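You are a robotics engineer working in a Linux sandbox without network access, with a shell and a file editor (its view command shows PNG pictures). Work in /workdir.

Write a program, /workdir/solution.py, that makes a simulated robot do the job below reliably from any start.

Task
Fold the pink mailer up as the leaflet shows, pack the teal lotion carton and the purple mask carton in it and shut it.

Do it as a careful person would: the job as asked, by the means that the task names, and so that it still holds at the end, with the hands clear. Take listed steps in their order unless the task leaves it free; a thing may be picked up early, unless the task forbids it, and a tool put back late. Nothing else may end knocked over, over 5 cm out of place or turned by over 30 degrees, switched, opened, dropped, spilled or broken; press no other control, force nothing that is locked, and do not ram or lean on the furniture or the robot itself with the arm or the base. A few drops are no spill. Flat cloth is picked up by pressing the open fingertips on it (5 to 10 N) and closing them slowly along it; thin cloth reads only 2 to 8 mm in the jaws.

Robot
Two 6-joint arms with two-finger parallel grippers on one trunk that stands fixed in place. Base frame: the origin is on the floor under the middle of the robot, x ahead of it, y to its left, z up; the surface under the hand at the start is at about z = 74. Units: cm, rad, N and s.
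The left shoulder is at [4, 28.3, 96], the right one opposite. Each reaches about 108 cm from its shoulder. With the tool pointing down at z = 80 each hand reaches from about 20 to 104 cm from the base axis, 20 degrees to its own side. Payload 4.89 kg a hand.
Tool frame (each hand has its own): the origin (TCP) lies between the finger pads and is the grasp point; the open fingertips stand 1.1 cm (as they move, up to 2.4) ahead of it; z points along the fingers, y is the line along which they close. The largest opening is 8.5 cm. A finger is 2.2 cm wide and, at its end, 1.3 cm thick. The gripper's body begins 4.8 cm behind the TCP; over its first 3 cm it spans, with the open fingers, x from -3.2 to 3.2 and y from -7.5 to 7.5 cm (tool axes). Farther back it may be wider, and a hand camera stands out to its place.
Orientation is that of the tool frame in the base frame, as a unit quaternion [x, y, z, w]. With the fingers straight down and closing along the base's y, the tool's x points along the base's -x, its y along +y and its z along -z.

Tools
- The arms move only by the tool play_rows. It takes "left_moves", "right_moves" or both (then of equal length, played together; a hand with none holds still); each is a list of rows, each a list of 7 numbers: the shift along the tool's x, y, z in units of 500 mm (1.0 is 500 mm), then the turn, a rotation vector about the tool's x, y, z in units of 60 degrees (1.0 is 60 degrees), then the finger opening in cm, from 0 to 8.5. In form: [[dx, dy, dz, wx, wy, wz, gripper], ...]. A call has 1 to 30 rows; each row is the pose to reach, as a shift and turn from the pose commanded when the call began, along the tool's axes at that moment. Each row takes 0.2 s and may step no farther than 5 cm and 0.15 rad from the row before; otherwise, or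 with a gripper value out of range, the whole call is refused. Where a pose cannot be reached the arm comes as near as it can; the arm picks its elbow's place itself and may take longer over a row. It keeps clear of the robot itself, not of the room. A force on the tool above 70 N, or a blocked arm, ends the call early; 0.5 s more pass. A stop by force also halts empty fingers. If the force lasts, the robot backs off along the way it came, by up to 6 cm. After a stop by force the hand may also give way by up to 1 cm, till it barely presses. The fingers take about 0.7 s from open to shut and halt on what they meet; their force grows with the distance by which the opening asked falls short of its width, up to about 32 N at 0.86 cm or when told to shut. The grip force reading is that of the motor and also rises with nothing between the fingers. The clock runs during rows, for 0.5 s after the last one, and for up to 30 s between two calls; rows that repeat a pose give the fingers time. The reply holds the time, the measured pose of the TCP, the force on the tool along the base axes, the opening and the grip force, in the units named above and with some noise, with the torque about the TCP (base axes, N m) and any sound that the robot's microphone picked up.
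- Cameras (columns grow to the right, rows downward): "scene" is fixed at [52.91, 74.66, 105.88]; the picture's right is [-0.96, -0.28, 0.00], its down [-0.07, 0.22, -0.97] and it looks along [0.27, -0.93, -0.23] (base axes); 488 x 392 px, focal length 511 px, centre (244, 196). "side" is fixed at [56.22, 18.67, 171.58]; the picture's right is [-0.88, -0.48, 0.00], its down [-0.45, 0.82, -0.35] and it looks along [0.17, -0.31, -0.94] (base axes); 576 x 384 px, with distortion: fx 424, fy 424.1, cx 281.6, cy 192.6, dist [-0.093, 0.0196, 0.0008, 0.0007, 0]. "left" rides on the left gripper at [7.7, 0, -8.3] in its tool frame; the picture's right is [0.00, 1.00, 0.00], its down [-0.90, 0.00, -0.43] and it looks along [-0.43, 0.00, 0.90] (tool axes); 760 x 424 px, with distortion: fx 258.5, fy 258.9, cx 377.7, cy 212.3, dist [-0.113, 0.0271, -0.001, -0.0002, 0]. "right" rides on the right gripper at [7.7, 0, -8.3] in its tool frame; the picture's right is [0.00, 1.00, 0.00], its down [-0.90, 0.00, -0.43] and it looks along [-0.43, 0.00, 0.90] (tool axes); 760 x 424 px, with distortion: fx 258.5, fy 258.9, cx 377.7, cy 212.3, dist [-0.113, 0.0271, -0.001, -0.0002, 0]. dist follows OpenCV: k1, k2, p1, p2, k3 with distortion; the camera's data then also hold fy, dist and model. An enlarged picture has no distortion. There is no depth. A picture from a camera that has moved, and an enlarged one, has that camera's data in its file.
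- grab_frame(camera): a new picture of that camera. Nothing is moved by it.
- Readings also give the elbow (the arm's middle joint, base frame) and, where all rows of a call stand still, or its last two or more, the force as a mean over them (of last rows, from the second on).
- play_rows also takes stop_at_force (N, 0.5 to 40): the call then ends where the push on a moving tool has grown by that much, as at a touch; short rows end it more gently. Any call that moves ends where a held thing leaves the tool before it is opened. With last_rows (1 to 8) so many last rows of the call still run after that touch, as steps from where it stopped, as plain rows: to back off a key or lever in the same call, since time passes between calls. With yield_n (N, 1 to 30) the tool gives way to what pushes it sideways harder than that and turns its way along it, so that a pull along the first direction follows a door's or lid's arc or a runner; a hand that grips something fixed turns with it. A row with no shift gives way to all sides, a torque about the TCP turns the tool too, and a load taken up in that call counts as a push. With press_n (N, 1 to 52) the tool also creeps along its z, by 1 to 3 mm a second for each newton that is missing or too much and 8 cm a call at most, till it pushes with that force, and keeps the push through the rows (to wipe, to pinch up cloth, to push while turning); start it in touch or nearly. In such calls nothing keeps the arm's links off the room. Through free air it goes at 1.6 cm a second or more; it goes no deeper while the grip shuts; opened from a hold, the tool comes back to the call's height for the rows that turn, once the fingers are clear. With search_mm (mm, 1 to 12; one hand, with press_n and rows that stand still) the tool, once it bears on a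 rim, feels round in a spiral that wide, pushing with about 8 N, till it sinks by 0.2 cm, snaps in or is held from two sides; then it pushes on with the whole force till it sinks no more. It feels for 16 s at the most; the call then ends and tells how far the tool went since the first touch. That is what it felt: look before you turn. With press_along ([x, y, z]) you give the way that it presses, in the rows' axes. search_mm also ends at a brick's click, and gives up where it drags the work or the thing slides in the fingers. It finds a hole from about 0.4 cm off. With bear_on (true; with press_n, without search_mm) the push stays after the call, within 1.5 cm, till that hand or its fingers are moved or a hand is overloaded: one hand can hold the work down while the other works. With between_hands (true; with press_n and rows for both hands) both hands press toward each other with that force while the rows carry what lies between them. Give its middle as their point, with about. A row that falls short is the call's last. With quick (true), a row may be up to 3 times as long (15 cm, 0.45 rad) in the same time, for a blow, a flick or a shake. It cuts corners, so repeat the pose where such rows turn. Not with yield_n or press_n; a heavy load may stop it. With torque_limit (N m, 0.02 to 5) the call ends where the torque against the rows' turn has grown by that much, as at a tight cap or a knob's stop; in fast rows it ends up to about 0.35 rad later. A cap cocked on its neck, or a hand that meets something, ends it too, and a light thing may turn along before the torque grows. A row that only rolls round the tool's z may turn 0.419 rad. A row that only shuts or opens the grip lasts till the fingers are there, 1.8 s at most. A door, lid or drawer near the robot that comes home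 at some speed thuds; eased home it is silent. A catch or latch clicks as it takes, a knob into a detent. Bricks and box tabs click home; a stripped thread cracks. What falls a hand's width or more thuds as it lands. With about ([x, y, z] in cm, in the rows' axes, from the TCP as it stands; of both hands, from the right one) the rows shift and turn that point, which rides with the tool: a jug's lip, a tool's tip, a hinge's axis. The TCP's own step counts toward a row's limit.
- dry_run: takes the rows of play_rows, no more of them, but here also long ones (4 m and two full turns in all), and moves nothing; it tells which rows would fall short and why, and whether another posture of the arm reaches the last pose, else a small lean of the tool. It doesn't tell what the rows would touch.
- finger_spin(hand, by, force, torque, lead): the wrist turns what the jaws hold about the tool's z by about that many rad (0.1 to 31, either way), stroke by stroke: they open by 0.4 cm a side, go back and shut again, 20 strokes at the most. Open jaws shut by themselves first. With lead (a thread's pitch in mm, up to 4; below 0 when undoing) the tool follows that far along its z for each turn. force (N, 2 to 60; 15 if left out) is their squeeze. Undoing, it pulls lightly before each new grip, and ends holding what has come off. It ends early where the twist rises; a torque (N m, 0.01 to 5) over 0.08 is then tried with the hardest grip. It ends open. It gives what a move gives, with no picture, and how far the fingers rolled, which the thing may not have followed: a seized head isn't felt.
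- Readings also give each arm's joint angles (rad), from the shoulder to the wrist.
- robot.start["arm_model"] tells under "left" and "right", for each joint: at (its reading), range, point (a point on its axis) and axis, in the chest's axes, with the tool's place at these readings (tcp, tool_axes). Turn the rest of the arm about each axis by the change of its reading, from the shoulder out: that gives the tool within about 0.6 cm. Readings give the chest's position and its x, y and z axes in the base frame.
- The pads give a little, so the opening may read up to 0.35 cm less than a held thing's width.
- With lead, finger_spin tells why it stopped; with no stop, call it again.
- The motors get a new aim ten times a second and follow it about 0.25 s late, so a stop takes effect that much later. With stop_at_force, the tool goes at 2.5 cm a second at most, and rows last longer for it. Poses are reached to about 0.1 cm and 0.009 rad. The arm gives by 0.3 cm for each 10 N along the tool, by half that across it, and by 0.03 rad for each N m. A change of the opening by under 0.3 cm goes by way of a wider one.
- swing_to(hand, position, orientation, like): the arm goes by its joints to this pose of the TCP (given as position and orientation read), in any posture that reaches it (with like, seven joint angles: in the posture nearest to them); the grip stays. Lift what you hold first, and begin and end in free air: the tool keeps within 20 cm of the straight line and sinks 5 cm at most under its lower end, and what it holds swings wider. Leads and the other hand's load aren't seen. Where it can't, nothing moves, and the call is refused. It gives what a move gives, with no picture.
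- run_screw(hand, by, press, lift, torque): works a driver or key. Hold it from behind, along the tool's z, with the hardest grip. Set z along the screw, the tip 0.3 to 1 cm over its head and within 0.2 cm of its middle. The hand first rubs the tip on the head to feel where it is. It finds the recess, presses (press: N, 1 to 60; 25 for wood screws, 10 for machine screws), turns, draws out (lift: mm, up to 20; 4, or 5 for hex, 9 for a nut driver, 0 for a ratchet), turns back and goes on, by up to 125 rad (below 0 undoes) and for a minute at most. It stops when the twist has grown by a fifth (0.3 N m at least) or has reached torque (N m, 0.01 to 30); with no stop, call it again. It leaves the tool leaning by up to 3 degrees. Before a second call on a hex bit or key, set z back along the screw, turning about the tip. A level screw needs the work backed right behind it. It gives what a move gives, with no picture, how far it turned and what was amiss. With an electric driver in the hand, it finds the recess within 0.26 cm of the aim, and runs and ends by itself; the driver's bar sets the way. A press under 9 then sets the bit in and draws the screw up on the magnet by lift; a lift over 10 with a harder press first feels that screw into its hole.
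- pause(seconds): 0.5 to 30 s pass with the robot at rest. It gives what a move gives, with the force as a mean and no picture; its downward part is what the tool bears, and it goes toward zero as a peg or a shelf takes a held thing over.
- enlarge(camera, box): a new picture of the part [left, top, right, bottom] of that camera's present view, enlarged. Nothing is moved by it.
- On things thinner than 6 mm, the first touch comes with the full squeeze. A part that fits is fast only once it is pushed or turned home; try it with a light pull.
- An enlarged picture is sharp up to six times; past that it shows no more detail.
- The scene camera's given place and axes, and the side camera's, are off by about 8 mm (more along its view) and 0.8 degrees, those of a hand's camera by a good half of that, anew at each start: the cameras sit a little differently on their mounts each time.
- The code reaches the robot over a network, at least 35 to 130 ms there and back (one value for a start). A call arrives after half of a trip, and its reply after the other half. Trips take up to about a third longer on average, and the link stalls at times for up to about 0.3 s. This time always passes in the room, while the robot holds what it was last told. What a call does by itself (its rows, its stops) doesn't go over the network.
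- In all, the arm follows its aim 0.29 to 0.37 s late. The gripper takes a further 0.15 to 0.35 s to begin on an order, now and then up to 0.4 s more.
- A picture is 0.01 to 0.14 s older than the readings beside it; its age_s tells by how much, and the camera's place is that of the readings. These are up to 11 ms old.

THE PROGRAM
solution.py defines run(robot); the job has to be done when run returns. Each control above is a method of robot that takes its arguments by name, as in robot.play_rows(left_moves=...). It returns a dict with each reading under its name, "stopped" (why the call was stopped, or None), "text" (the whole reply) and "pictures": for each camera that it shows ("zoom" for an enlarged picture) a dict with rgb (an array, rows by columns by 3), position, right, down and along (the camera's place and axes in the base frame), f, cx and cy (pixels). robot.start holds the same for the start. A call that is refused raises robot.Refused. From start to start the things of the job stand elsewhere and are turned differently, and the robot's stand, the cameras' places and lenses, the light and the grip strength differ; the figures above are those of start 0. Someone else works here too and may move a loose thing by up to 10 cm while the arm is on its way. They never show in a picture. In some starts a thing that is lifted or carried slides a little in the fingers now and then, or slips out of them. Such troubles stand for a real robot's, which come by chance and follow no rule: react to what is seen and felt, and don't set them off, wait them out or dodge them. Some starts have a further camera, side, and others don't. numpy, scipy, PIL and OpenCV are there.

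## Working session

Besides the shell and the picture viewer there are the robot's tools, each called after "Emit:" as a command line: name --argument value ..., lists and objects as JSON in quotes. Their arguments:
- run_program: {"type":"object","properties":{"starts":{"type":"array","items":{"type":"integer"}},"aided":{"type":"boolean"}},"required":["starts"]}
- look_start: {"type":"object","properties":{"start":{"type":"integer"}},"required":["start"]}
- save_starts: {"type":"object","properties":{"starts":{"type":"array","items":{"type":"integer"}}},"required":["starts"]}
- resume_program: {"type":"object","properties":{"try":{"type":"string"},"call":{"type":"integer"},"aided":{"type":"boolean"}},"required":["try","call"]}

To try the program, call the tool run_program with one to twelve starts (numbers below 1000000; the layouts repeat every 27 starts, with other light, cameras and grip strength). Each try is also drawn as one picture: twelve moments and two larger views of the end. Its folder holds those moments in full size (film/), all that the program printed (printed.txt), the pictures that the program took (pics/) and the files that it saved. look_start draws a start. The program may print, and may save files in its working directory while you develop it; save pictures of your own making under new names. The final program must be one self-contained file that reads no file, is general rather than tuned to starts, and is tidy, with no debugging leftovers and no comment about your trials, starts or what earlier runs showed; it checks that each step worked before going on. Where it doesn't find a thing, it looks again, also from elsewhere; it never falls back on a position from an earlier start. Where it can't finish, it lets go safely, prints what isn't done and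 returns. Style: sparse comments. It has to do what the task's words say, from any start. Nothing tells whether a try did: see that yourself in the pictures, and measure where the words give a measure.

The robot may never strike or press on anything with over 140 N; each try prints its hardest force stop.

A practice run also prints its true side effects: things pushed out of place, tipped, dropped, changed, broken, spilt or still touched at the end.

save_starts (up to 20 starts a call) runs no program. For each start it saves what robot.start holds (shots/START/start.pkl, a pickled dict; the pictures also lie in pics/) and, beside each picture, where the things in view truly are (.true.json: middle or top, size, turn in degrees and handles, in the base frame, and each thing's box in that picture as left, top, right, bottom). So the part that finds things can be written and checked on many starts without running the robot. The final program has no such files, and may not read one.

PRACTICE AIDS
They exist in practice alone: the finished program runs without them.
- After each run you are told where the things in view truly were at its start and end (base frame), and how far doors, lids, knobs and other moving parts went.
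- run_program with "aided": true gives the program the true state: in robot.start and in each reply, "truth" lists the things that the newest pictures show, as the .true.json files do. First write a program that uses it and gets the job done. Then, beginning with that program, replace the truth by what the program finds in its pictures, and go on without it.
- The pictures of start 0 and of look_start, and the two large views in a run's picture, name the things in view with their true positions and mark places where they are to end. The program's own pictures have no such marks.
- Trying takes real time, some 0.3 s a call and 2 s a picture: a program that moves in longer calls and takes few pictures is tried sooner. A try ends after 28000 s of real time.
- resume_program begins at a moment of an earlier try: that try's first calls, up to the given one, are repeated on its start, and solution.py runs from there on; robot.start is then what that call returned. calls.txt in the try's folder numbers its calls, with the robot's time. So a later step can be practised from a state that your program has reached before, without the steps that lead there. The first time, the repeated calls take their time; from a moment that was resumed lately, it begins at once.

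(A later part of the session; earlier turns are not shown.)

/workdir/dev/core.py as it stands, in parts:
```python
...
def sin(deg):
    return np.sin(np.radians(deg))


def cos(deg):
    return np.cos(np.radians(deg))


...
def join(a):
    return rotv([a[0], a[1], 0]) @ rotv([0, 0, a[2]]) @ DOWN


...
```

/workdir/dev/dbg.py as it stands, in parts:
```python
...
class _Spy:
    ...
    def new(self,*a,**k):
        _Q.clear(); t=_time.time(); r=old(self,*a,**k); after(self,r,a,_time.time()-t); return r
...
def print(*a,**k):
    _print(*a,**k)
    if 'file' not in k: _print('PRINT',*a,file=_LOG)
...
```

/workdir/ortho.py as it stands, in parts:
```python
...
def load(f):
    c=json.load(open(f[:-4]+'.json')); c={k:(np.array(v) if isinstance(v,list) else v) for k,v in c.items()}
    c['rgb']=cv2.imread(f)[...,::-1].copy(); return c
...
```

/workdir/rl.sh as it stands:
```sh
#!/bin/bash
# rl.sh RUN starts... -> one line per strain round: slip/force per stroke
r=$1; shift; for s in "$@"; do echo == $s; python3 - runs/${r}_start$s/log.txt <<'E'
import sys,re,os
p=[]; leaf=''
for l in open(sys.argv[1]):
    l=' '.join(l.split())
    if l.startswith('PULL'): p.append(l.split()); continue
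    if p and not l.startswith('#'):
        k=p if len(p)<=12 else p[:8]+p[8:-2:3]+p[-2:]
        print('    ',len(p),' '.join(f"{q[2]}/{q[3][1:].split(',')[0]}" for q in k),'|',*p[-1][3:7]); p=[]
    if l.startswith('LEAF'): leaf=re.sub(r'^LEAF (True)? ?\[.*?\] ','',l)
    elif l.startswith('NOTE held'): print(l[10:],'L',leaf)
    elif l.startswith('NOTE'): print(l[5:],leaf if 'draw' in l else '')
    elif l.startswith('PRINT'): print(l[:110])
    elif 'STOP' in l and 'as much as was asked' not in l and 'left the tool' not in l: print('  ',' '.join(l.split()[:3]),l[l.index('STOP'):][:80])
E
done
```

```bash
cd /workdir && ./rl.sh 066 4 31 | cut -c1-190 | awk '/^==/{n=0;print} n++>=22'; ./rl.sh 066 13 40 17 18 | cut -c1-230 | awk '/^==/{n=0} n++<22'
```

```text
== 4
left t 290 [54. 4.] [-2.7 -0.5] skew 1 [-2. 37.4] str 38 L [88.94 -11.20] -103.3 [-5.8 -0.3]
lever -3.8 11 
     5 0:0.6/12 0:1.0/24 0:1.2/28 0:1.3/34 0:1.4/38 | P38,-33,6,13 g0.36 M0.8 A-8
left t 315 [54. 5.] [-2.4 -0.5] skew 1 [-2. 37.4] str 38 L [89.67 -10.67] -103.4 [-5.8 -0.3]
lever -3.8 15 
     6 0:0.7/12 0:1.0/23 0:1.3/27 0:1.5/31 0:1.5/37 0:1.5/38 | P38,-34,6,13 g0.36 M1.0 A-11
left t 342 [54. 5.] [-2.3 -0.7] skew 1 [-2. 37.4] str 38 L [89.77 -9.99] -102.8 [-5.9 -0.3]
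lever -3.9 19 
     5 0:0.7/11 0:1.3/19 0:1.7/30 0:1.9/35 0:2.0/37 | P37,-33,10,12 g0.41 M1.1 A-13
left t 366 [54. 5.] [-2.5 -0.6] skew 1 [-2. 37.4] str 38 L [89.28 -9.54] -102.4 [-6. -0.3]
lever -4.0 11 
     5 0:0.6/13 0:0.9/25 0:1.0/31 0:1.2/34 0:1.4/36 | P36,-34,5,13 g0.36 M0.9 A-7
left t 392 [54. 6.] [-2.6 -0.7] skew 1 [-2. 37.4] str 38 L [89.88 -9.32] -102.5 [-6. -0.3]
left t 414 [55. 5.] [-2.2 -0.4] skew 1 [-2.4 37.5] str 38 L [90.56 -9.58] -102.7 [-6.5 -0.4]
lever -4.0 11 
== 31
left t 307 [54. 4.] [-2.5 -0.6] skew 1 [-3.5 37.4] str 30 L [89.55 -11.29] -105.5 [-6.1 -0.3]
lever -2.6 15 
     4 0:0.6/13 0:1.0/23 0:1.2/27 0:1.2/29 | P29,-26,5,13 g0.41 M0.8 A-9
left t 331 [54. 5.] [-2.6 -0.8] skew 0 [-2. 37.5] str 30 L [90.08 -10.32] -104.9 [-4.3 -0.4]
lever -2.3 19 
     4 0:0.5/14 0:1.1/22 0:1.3/26 0:1.4/30 | P30,-25,4,14 g0.43 M1.2 A-9
left t 356 [54. 5.] [-2.7 -0.9] skew 1 [-3.5 37.4] str 30 L [89.94 -10.10] -104.0 [-6.3 -0.3]
lever -2.7 11 
     4 0:0.6/13 0:1.0/24 0:1.2/26 0:1.2/31 | P31,-26,3,15 g0.41 M0.6 A-6
left t 382 [54. 5.] [-2.8 -1. ] skew 1 [-2. 37.5] str 30 L [90.43 -9.31] -103.9 [-4.4 -0.4]
lever -2.4 15 
     4 0:0.7/12 0:1.2/21 0:1.3/28 0:1.4/29 | P29,-26,4,13 g0.41 M0.8 A-8
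left t 406 [54. 6.] [-2.8 -1. ] skew 1 [-2. 37.5] str 30 L [90.44 -8.56] -103.4 [-4.4 -0.4]
lever -2.4 19 
== 13
draw front 16.1 [0. 0.] [97.28 9.89] -89.9 [16.9 5.1]
draw front -0.1 [ 0.01 -0. ] [82.67 5.44] -102.0 [16.8 5.2]
PRINT free the blank from the leaflet: the card is not between the fingers
draw front 5.0 [-0.02 -0.01] [88.02 2.05] -101.4 [16.9 5.5]
PRINT free the blank from the leaflet: something lies on the blank
draw front 5.3 [ 0.05 -0.04] [88.01 2.06] -101.5 [16.9 5.6]
draw front -2.2 [ 0.05 -0.04] [80.68 2.11] -102.5 [16.9 5.7]
left t 141 [56. -5.] [ 5.4 -0.1] skew 32 [-5.9 24.7] str 56 L [84.89 1.67] -103.0 [16.9 6. ]
regrip 
creep 
     7 0:0.3/17 0:0.6/30 0:0.8/34 0:0.9/40 0:1.1/38 0:1.4/42 0:2.7/28 | P28,-27,-2,7 g2.23 M-0.4 A-1
left t 198 [59. 1.] [-1.3 -0.1] skew 31 [-6.1 25.1] str 40 L [83.94 3.43] -104.4 [17. 5.6]
creep 
     10 0:0.3/17 0:0.7/29 0:0.8/34 0:1.4/29 0:1.7/27 0:1.8/29 0:2.1/30 0:2.2/30 0:2.4/30 0:2.5/30 | P30,-28,0,11 g0.37 M-0.2 A-1
left t 345 [56. 3.] [ 2.9 -0. ] skew 33 [-6. 25.4] str 30 L [84.25 7.07] -103.1 [16.9 5.2]
regrip 
creep 
== 40
draw front 16.1 [0. 0.] [97.30 9.83] -90.0 [16.9 5.2]
draw front 0.7 [ 0.01 -0. ] [83.46 5.89] -101.2 [16.9 5.3]
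draw front -1.9 [ 0.05 -0.03] [80.62 6.00] -101.4 [16.9 5.4]
PRINT free the blank from the leaflet: the card is not between the fingers
draw front 5.0 [-0.02 -0.01] [88.02 2.74] -100.9 [16.9 5.7]
PRINT free the blank from the leaflet: something lies on the blank
draw front 5.3 [ 0.05 -0.05] [88.04 2.71] -100.7 [16.8 5.7]
draw front -2.0 [ 0.05 -0.05] [80.89 2.77] -101.2 [16.9 5.7]
left t 158 [56. -5.] [ 5.4 -0.1] skew 32 [-5.9 24.7] str 56 L [84.88 2.44] -101.4 [16.9 5.9]
regrip 
creep 
     8 0:0.4/17 0:0.7/29 0:0.8/34 0:1.2/30 0:1.3/35 0:1.7/32 0:2.0/35 0:3.2/23 | P23,-23,-0,8 g2.10 M-0.3 A-5
left t 231 [58. 1.] [-0.1 -0. ] skew 30 [-6. 24.9] str 32 L [84.07 5.34] -103.1 [16.9 5.9]
regrip 
creep 
     10 0:0.3/18 0:0.6/27 0:0.7/31 0:1.0/29 0:1.5/27 0:1.8/30 0:2.1/31 0:2.2/31 0:2.3/32 0:2.5/29 | P29,-29,-1,10 g0.79 M-0.2 A1
left t 385 [57. 4.] [1.5 0. ] skew 30 [-5.9 25.3] str 30 L [84.57 8.78] -103.8 [16.9 5.5]
regrip 
creep 
== 17
draw front 13.1 [0. 0.] [95.18 -0.40] -102.6 [-14.5 7.7]
draw front -2.7 [0.04 0.02] [82.62 2.49] -89.8 [-14.4 7.7]
right t 104 [61. 17.] [-4.8 -0.1] skew -21 [ 3.6 24.2] str 56 L [86.49 3.86] -89.2 [-14.4 7.7]
regrip 
creep 
     12 0:0.2/20 0:0.3/35 0:0.4/41 0:0.4/49 0:0.4/55 0:0.6/55 0:0.8/55 0:1.0/55 0:1.1/57 0:1.3/56 0:1.4/55 0:1.6/56 | P56,-53,2,16 g0.33 M-0.6 A-2
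right t 261 [61. 11.] [ 0.8 -0.1] skew -22 [ 3.9 25.4] str 56 L [85.94 3.73] -90.1 [-14.1 6.5]
creep 
     12 0:0.2/19 0:0.4/34 0:0.3/42 0:0.4/48 0:0.5/53 0:0.7/57 0:1.0/54 0:1.2/57 0:1.6/53 0:2.0/54 0:2.5/53 0:3.0/52 | P52,-47,-1,18 g0.32 M-0.3 A2
right t 413 [58. 10.] [-1.1 -0. ] skew -23 [ 4.6 27.6] str 56 L [85.52 1.92] -90.0 [-14. 4.2]
regrip 
creep 
== 18
draw left inner 9.4 [0. 0.] [98.67 -3.23] -87.8 [14.3 2.4]
draw left inner -0.9 [0.01 0.01] [87.97 -2.60] -85.6 [14.1 2.5]
left t 65 [ 56. -14.] [ 2.1 -0.2] skew 18 [-2.7 34.4] str 56 L [89.35 -2.53] -85.8 [14.9 3.1]
regrip 
creep 
     12 0:0.1/20 0:0.3/35 0:0.4/41 0:0.5/47 0:0.7/51 0:1.0/53 0:1.2/52 0:1.3/56 0:1.7/53 0:1.8/56 0:2.0/54 0:2.1/54 | P54,-51,0,12 g0.68 M-0.8 A-1
left t 225 [ 55. -10.] [-0.9 -0.1] skew 14 [-2.7 35.3] str 56 L [88.99 -1.31] -88.0 [14.7 2.2]
creep 
     12 0:0.1/21 0:0.1/39 0:0.1/45 0:0.4/49 0:0.5/54 0:0.9/53 0:1.0/55 0:1.1/56 0:1.2/55 0:1.3/56 0:1.4/54 0:1.4/55 | P55,-54,1,11 g0.63 M-1.2 A-3
left t 381 [ 54. -10.] [-0.9 0. ] skew 10 [-2.6 35.7] str 56 L [90.01 -1.02] -91.9 [14.9 1.7]
creep 
```

```bash
cd /workdir && python3 - <<'E'
from PIL import Image
import glob
ims=[]
for s,box in ((0,None),(4,None),(18,None),(14,None)):
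    im=Image.open(glob.glob(f'shots/{s}/pics/*scene.png')[0]); ims.append(im.resize((im.width*3//2,im.height*3//2),Image.LANCZOS))
W=Image.new('RGB',(1500,1200),'white')
for i,im in enumerate(ims): W.paste(im.crop((0,0,750,600)),(750*(i%2),600*(i//2)))
W.save('m.png')
E
python3 - <<'E'
import json,glob
for f in glob.glob('/workdir/shots/*/pics/*.true.json'):
    for t in json.load(open(f))['things']:
        if 'leaflet' in t['name']: print(f[-40:],t); raise SystemExit
E
```

```text
(no output)
```

View /workdir/m.png

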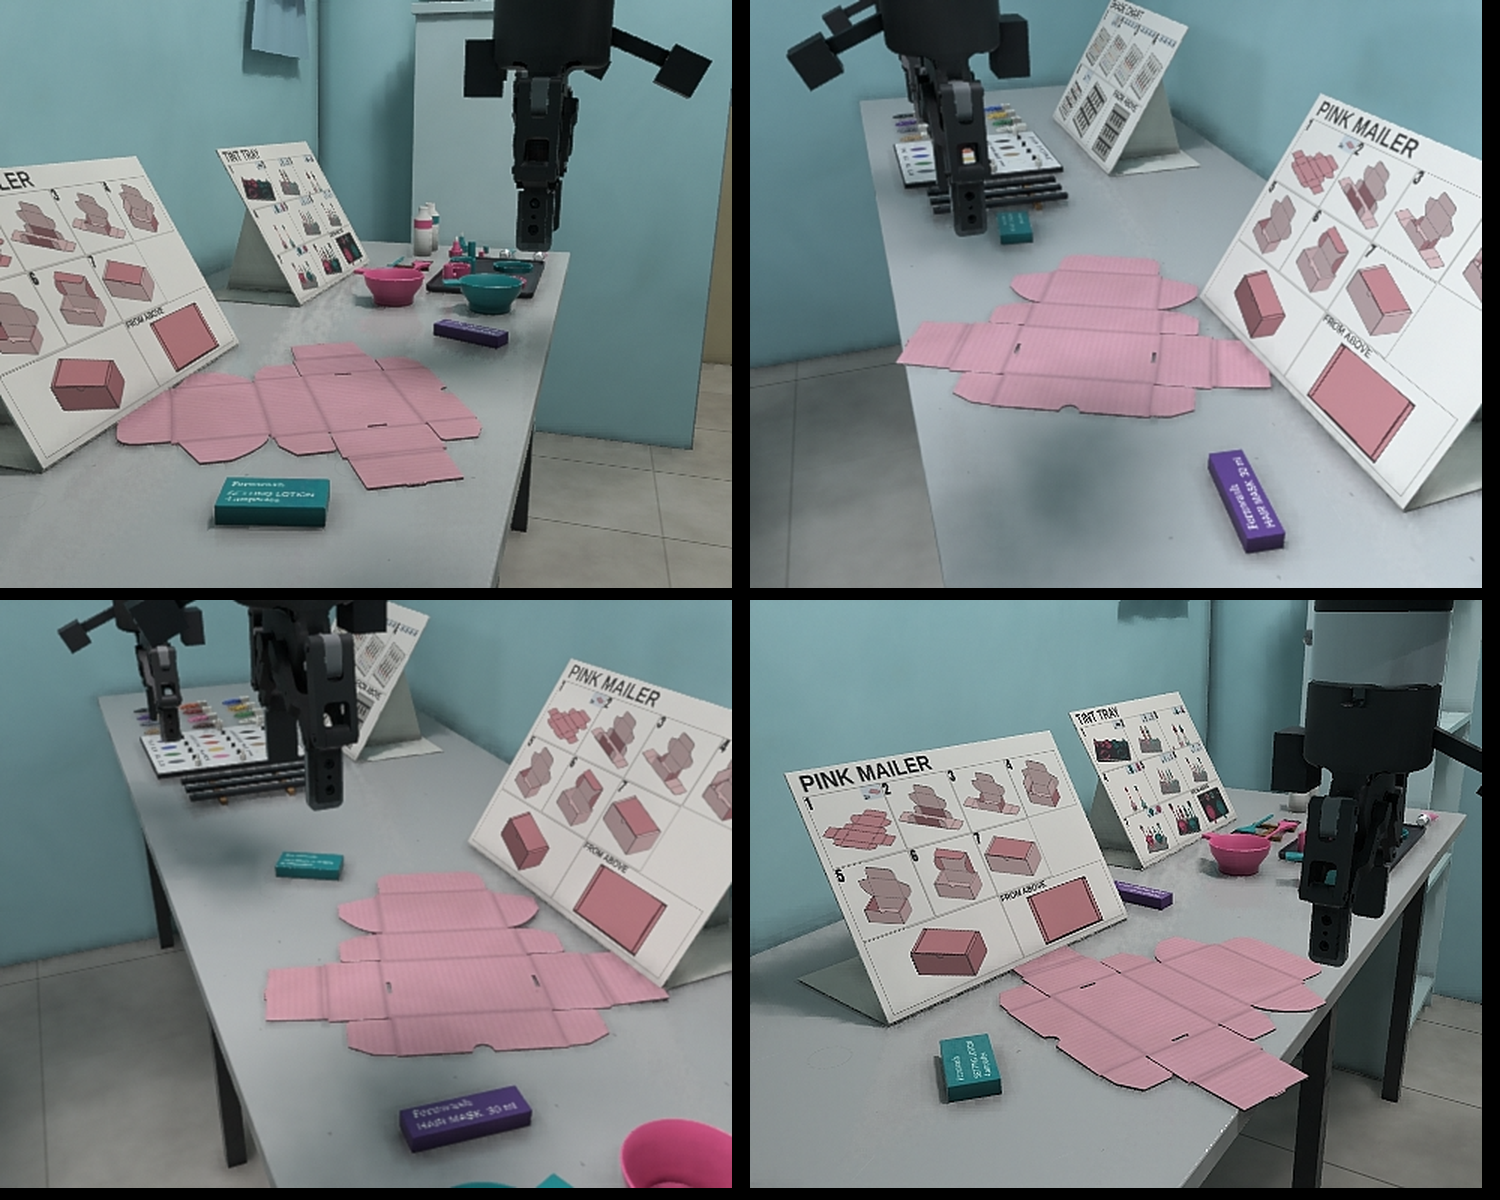

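```bash
cd /workdir && cat > tab.py <<'E'
import sys,re,numpy as np
for d in sys.argv[1:]:
    print('==',d); m=None; out=[]
    for l in open(f'runs/{d}/log.txt'):
        g=re.match(r'#\d+ t(\d+)',l)
        if g: t=int(g[1])
        g=re.match(r'\s+SEE True n\d.*?s \[(\S+) (\S+)\] (\S+) ?(.*)',l)
        if g: m=[float(g[i]) for i in (1,2,3)]
        g=re.match(r'\s+LEAF True \[.*?\] \[(\S+) (\S+)\] (\S+)',l)
        if g and m:
            L=[float(g[i]) for i in (1,2,3)]; a=np.radians(m[2]); b=np.radians(L[2])
            c=[]
            for s in (1,-1):
                p=np.array(m[:2])+s*21.5*np.array([np.cos(a),np.sin(a)])-L[:2]
                c.append((p@[-np.sin(b),np.cos(b)],p@[np.cos(b),np.sin(b)]))
            y,x=max(c); out.append(f't{t}:({x:.1f},{y:.1f}|{(L[2]-m[2])%180-90:.0f})')
    print(' '.join(out))
E
python3 tab.py 062_start4 062_start14 061_start4 061_start14 065_start4 065_start14 065_start31 066_start4 066_start14 066_start31 066_start18 060_start4; ./rl.sh 062 4 | cut -c1-220 | head -20
```

```text
== 062_start4
t34:(-4.2,3.0|22) t51:(-4.2,3.3|22) t79:(-4.2,3.7|21) t133:(-4.3,2.7|27) t163:(-5.0,2.7|26) t178:(-5.0,3.0|26) t192:(-4.5,2.8|28) t217:(-5.7,4.5|14) t231:(-5.8,4.4|13) t289:(-6.3,3.4|9) t338:(-6.5,4.7|8) t402:(-6.7,5.6|1)
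== 062_start14
t35:(3.0,3.3|17) t50:(3.0,3.7|18) t75:(3.3,4.1|16) t130:(3.2,2.7|29) t185:(-5.9,1.4|36) t236:(-6.1,0.7|38)
== 061_start4
t35:(-4.2,3.0|22) t50:(-4.3,3.4|21) t80:(-4.1,3.7|21) t121:(-5.3,1.1|27) t161:(-5.8,1.5|33) t202:(-6.2,1.4|32) t248:(-6.5,2.3|26) t283:(-6.9,5.0|9) t296:(-8.9,4.4|-0) t311:(-8.0,5.5|0) t324:(-8.9,4.3|-0) t338:(-8.1,5.5|1) t351:(-8.8,4.5|-0) t353:(-8.9,4.3|-0)
== 061_start14
t35:(3.0,3.2|17) t51:(3.1,3.5|18) t76:(3.0,4.4|14) t127:(3.0,1.9|21) t171:(2.1,0.6|32) t218:(1.1,2.7|28) t266:(-1.4,0.8|37) t318:(-1.4,0.8|36) t369:(-1.5,0.8|36) t417:(-2.7,1.1|35) t430:(-2.6,1.4|34) t445:(-2.4,1.5|35) t487:(-3.1,1.3|32) t539:(-4.3,0.4|38) t588:(-5.6,1.1|38) t634:(-6.2,1.5|30) t677:(-6.9,0.9|31)
== 065_start4
t33:(-4.2,2.8|22) t49:(-4.2,3.4|21) t72:(-4.1,3.8|20) t100:(-5.1,0.7|-22) t132:(-3.8,1.5|-20) t159:(-2.5,2.2|-2) t178:(-2.8,3.4|-7)
== 065_start14
t34:(2.9,3.3|16) t49:(3.1,3.7|18) t73:(3.1,4.1|16) t112:(2.0,0.5|-16) t174:(5.4,0.1|-20) t206:(6.5,0.9|-5) t226:(6.3,2.6|-8) t279:(6.9,5.4|0) t294:(7.3,5.4|1) t312:(7.0,5.4|0) t326:(7.3,5.5|1)
== 065_start31
t35:(-4.3,3.1|22) t53:(-4.3,3.5|21) t77:(-4.0,3.6|20) t106:(-5.2,0.8|-20) t161:(-2.8,0.7|-36) t191:(0.3,1.8|-6) t210:(-0.0,3.3|-11)
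== 066_start4
t36:(-4.2,3.0|22) t59:(-4.2,3.6|22) t125:(-5.2,2.4|21) t156:(-5.5,0.9|-25) t204:(-3.6,-0.3|1) t237:(-3.6,-0.3|1) t264:(-3.7,-0.3|1) t290:(-3.8,-0.3|0) t315:(-3.8,-0.3|0) t342:(-3.9,-0.3|0) t366:(-4.0,-0.3|1) t392:(-4.0,-0.3|0) t401:(-4.5,-0.7|1) t414:(-4.0,-0.4|1)
== 066_start14
t36:(3.0,3.2|17) t53:(3.1,3.6|18) t77:(3.0,4.4|14) t122:(1.6,0.7|-16) t166:(1.5,0.7|21) t200:(0.2,1.6|-1) t240:(-0.1,0.6|28) t285:(-1.3,-0.2|1) t329:(-1.2,-0.4|1)
== 066_start31
t36:(-4.2,3.1|22) t61:(-4.3,3.6|22) t112:(-5.2,2.6|18) t148:(-5.1,0.9|-24) t189:(-3.8,0.7|21) t230:(-3.9,1.0|-28) t273:(-2.5,-0.4|1) t307:(-2.6,-0.4|1) t331:(-2.4,-0.4|0) t356:(-2.7,-0.3|1) t382:(-2.4,-0.4|1) t406:(-2.4,-0.5|0)
== 066_start18
t37:(17.8,1.0|19) t65:(18.3,1.7|18) t225:(17.8,1.1|14) t381:(17.7,0.9|10)
== 060_start4
t32:(-4.4,2.6|22) t50:(-4.3,3.3|21) t73:(-4.2,3.7|20) t137:(-4.8,3.2|25) t172:(-4.5,3.1|27) t218:(-7.5,3.3|36) t296:(-5.5,2.7|28)
== 4
draw left inner 5.3 [92.63 -15.94] -88.8 [-7.4 3.2]
   #14 t29 slide:1200 STOP stopped in row 14 (right hand): the force on the tool passed its limit at 7
draw left inner 2.6 [89.54 -15.86] -85.7 [-7.2 4.7]
draw left inner -1.8 [85.54 -15.48] -83.8 [-7.4 5. ]
left t 79 [56. -1.] [-2. 0.1] skew 21 [-1.8 32.4] rise 12 grip 16.1 L [87.86 -16.56] -83.2 [-7.5 5.3]
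     21 0.3/8 0.7/14 1.0/19 1.0/24 1.4/20 1.0/31 1.4/22 1.5/25 2.1/16 2.4/28 3.4/17 3.3/31 3.5/31 4.2/18 | P18,-5,13 g0.55 M0.6 A-4
left t 133 [54. -4.] [-1.6 0.2] skew 27 [-1.7 33.2] rise 12 grip 28.2 L [88.55 -16.65] -72.1 [-7.6 4.8]
     6 0.5/16 1.1/22 1.9/25 2.4/31 3.2/30 3.5/36 | P36,-14,20 g1.67 M1.6 A-7
left t 163 [53. -8.] [-1.5 0.4] skew 26 [-1.7 33.3] rise 12 grip 27.8 L [88.39 -17.26] -68.3 [-8.2 4.6]
PRINT free the blank from the leaflet: the card is not between the fingers
left t 192 [ 54. -10.] [-2.2 -0.1] skew 28 [-1.7 33.1] rise 12 grip 28.1 L [91.20 -16.52] -60.9 [-7.9 4.9]
     2 0.7/11 1.0/23 | P23,-6,10 g0.33 M0.9 A-5
PRINT free the blank from the leaflet: a move was stopped: out of reach
right t 231 [ 58. -17.] [-3.9 -0. ] skew 13 [-1.9 32.2] rise 12 grip 28.1 L [93.93 -17.92] -62.2 [-8.7 5.3]
regrip 
     17 0.7/12 0.9/24 1.2/33 1.7/33 2.2/32 2.4/37 2.7/37 3.2/36 3.3/39 4.1/38 4.7/40 4.8/41 5.2/36 | P36,3,17 g1.90 M0.6 A-7
right t 289 [ 52. -20.] [-2.1 0.3] skew 9 [-1.9 33.4] rise 12 grip 28.1 L [87.21 -20.34] -66.8 [-8.8 4. ]
     16 0.2/17 0.5/28 0.6/34 1.1/30 1.2/36 1.5/34 1.8/34 2.0/35 2.4/32 2.8/39 3.6/32 3.5/37 | P37,-10,15 g1.73 M1.1 A-3
right t 338 [ 51. -21.] [-3.5 -0.1] skew 8 [-1.9 32.1] rise 12 grip 28.0 L [86.02 -22.53] -66.6 [-9.2 5.3]
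```

```bash
cd /workdir && ls && wc -l dev/*.py | tail -30
```

```text
__pycache__
c1.py
c2.py
chk.py
ck2.py
clr.py
dev
geo.py
last.sh
lay.py
leaflets.pkl
lg.sh
m.png
m1.png
m1_1.png
m1_2.png
m2.png
mk.sh
mock.py
mont.py
mx.sh
o27.py
ortho.py
pics
reach.py
rel.py
rl.sh
runs
shots
solution.py
st.sh
start0
summ.py
t1.py
t10.py
t11.py
t12.py
t13.py
t14.py
t15.py
t16.py
t17.py
t18.py
t19.py
t2.py
t20.py
t21.py
t22.py
t23.py
t24.py
t3.py
t4.py
t5.py
t6.py
t7.py
t8.py
t9.py
tab.py
tb.py
tl.sh
v1.py
vt.py
wl.sh
   818 dev/job_v53.py
   885 dev/job_v54.py
   942 dev/job_v58.py
   958 dev/job_v59.py
   993 dev/job_v60.py
  1019 dev/job_v61.py
  1031 dev/job_v62.py
  1017 dev/job_v63.py
  1084 dev/job_v65.py
    23 dev/kin.py
    76 dev/lib0.py
    12 dev/main.py
    18 dev/p1.py
    14 dev/s1.py
    10 dev/s2.py
   327 dev/see.py
   320 dev/see_v53.py
   311 dev/steps.py
   311 dev/steps_old.py
     6 dev/x1.py
    24 dev/x10.py
    14 dev/x2.py
    59 dev/x3.py
    56 dev/x4.py
    65 dev/x5.py
    47 dev/x6.py
    61 dev/x7.py
    82 dev/x8.py
    98 dev/x9.py
 15244 total
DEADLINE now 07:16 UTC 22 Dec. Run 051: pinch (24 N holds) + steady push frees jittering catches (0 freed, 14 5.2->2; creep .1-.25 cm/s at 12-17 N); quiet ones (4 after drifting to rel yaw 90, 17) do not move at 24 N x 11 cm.
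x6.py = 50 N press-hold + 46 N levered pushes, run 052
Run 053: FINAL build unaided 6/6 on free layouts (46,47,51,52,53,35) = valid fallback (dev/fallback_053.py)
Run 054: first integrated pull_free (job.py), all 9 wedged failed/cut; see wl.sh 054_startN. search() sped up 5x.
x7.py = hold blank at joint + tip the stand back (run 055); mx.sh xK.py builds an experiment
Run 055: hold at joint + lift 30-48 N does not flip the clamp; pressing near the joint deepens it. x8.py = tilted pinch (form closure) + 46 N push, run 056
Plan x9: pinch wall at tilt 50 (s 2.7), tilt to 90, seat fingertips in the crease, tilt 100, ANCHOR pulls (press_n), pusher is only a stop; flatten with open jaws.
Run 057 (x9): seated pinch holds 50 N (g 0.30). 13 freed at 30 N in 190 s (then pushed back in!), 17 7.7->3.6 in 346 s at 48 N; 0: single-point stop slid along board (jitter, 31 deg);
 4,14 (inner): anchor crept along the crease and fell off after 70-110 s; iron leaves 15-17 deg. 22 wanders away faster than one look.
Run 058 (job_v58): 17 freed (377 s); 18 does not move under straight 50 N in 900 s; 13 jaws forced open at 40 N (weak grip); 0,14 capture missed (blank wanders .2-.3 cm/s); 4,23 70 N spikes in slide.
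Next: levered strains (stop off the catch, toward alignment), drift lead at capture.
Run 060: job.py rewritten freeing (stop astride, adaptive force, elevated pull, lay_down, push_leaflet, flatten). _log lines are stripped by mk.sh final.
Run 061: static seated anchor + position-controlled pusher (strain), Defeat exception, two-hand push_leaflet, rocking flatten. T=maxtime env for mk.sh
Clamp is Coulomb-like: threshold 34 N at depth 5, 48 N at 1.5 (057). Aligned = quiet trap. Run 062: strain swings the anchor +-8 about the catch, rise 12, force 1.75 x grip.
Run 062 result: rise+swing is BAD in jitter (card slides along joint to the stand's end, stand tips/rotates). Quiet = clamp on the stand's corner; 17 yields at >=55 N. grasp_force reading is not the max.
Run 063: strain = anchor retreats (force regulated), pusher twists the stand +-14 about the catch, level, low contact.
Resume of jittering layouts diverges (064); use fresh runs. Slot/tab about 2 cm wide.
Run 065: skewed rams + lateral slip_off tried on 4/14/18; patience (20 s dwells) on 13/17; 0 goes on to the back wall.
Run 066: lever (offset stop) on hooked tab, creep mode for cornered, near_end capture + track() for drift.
```

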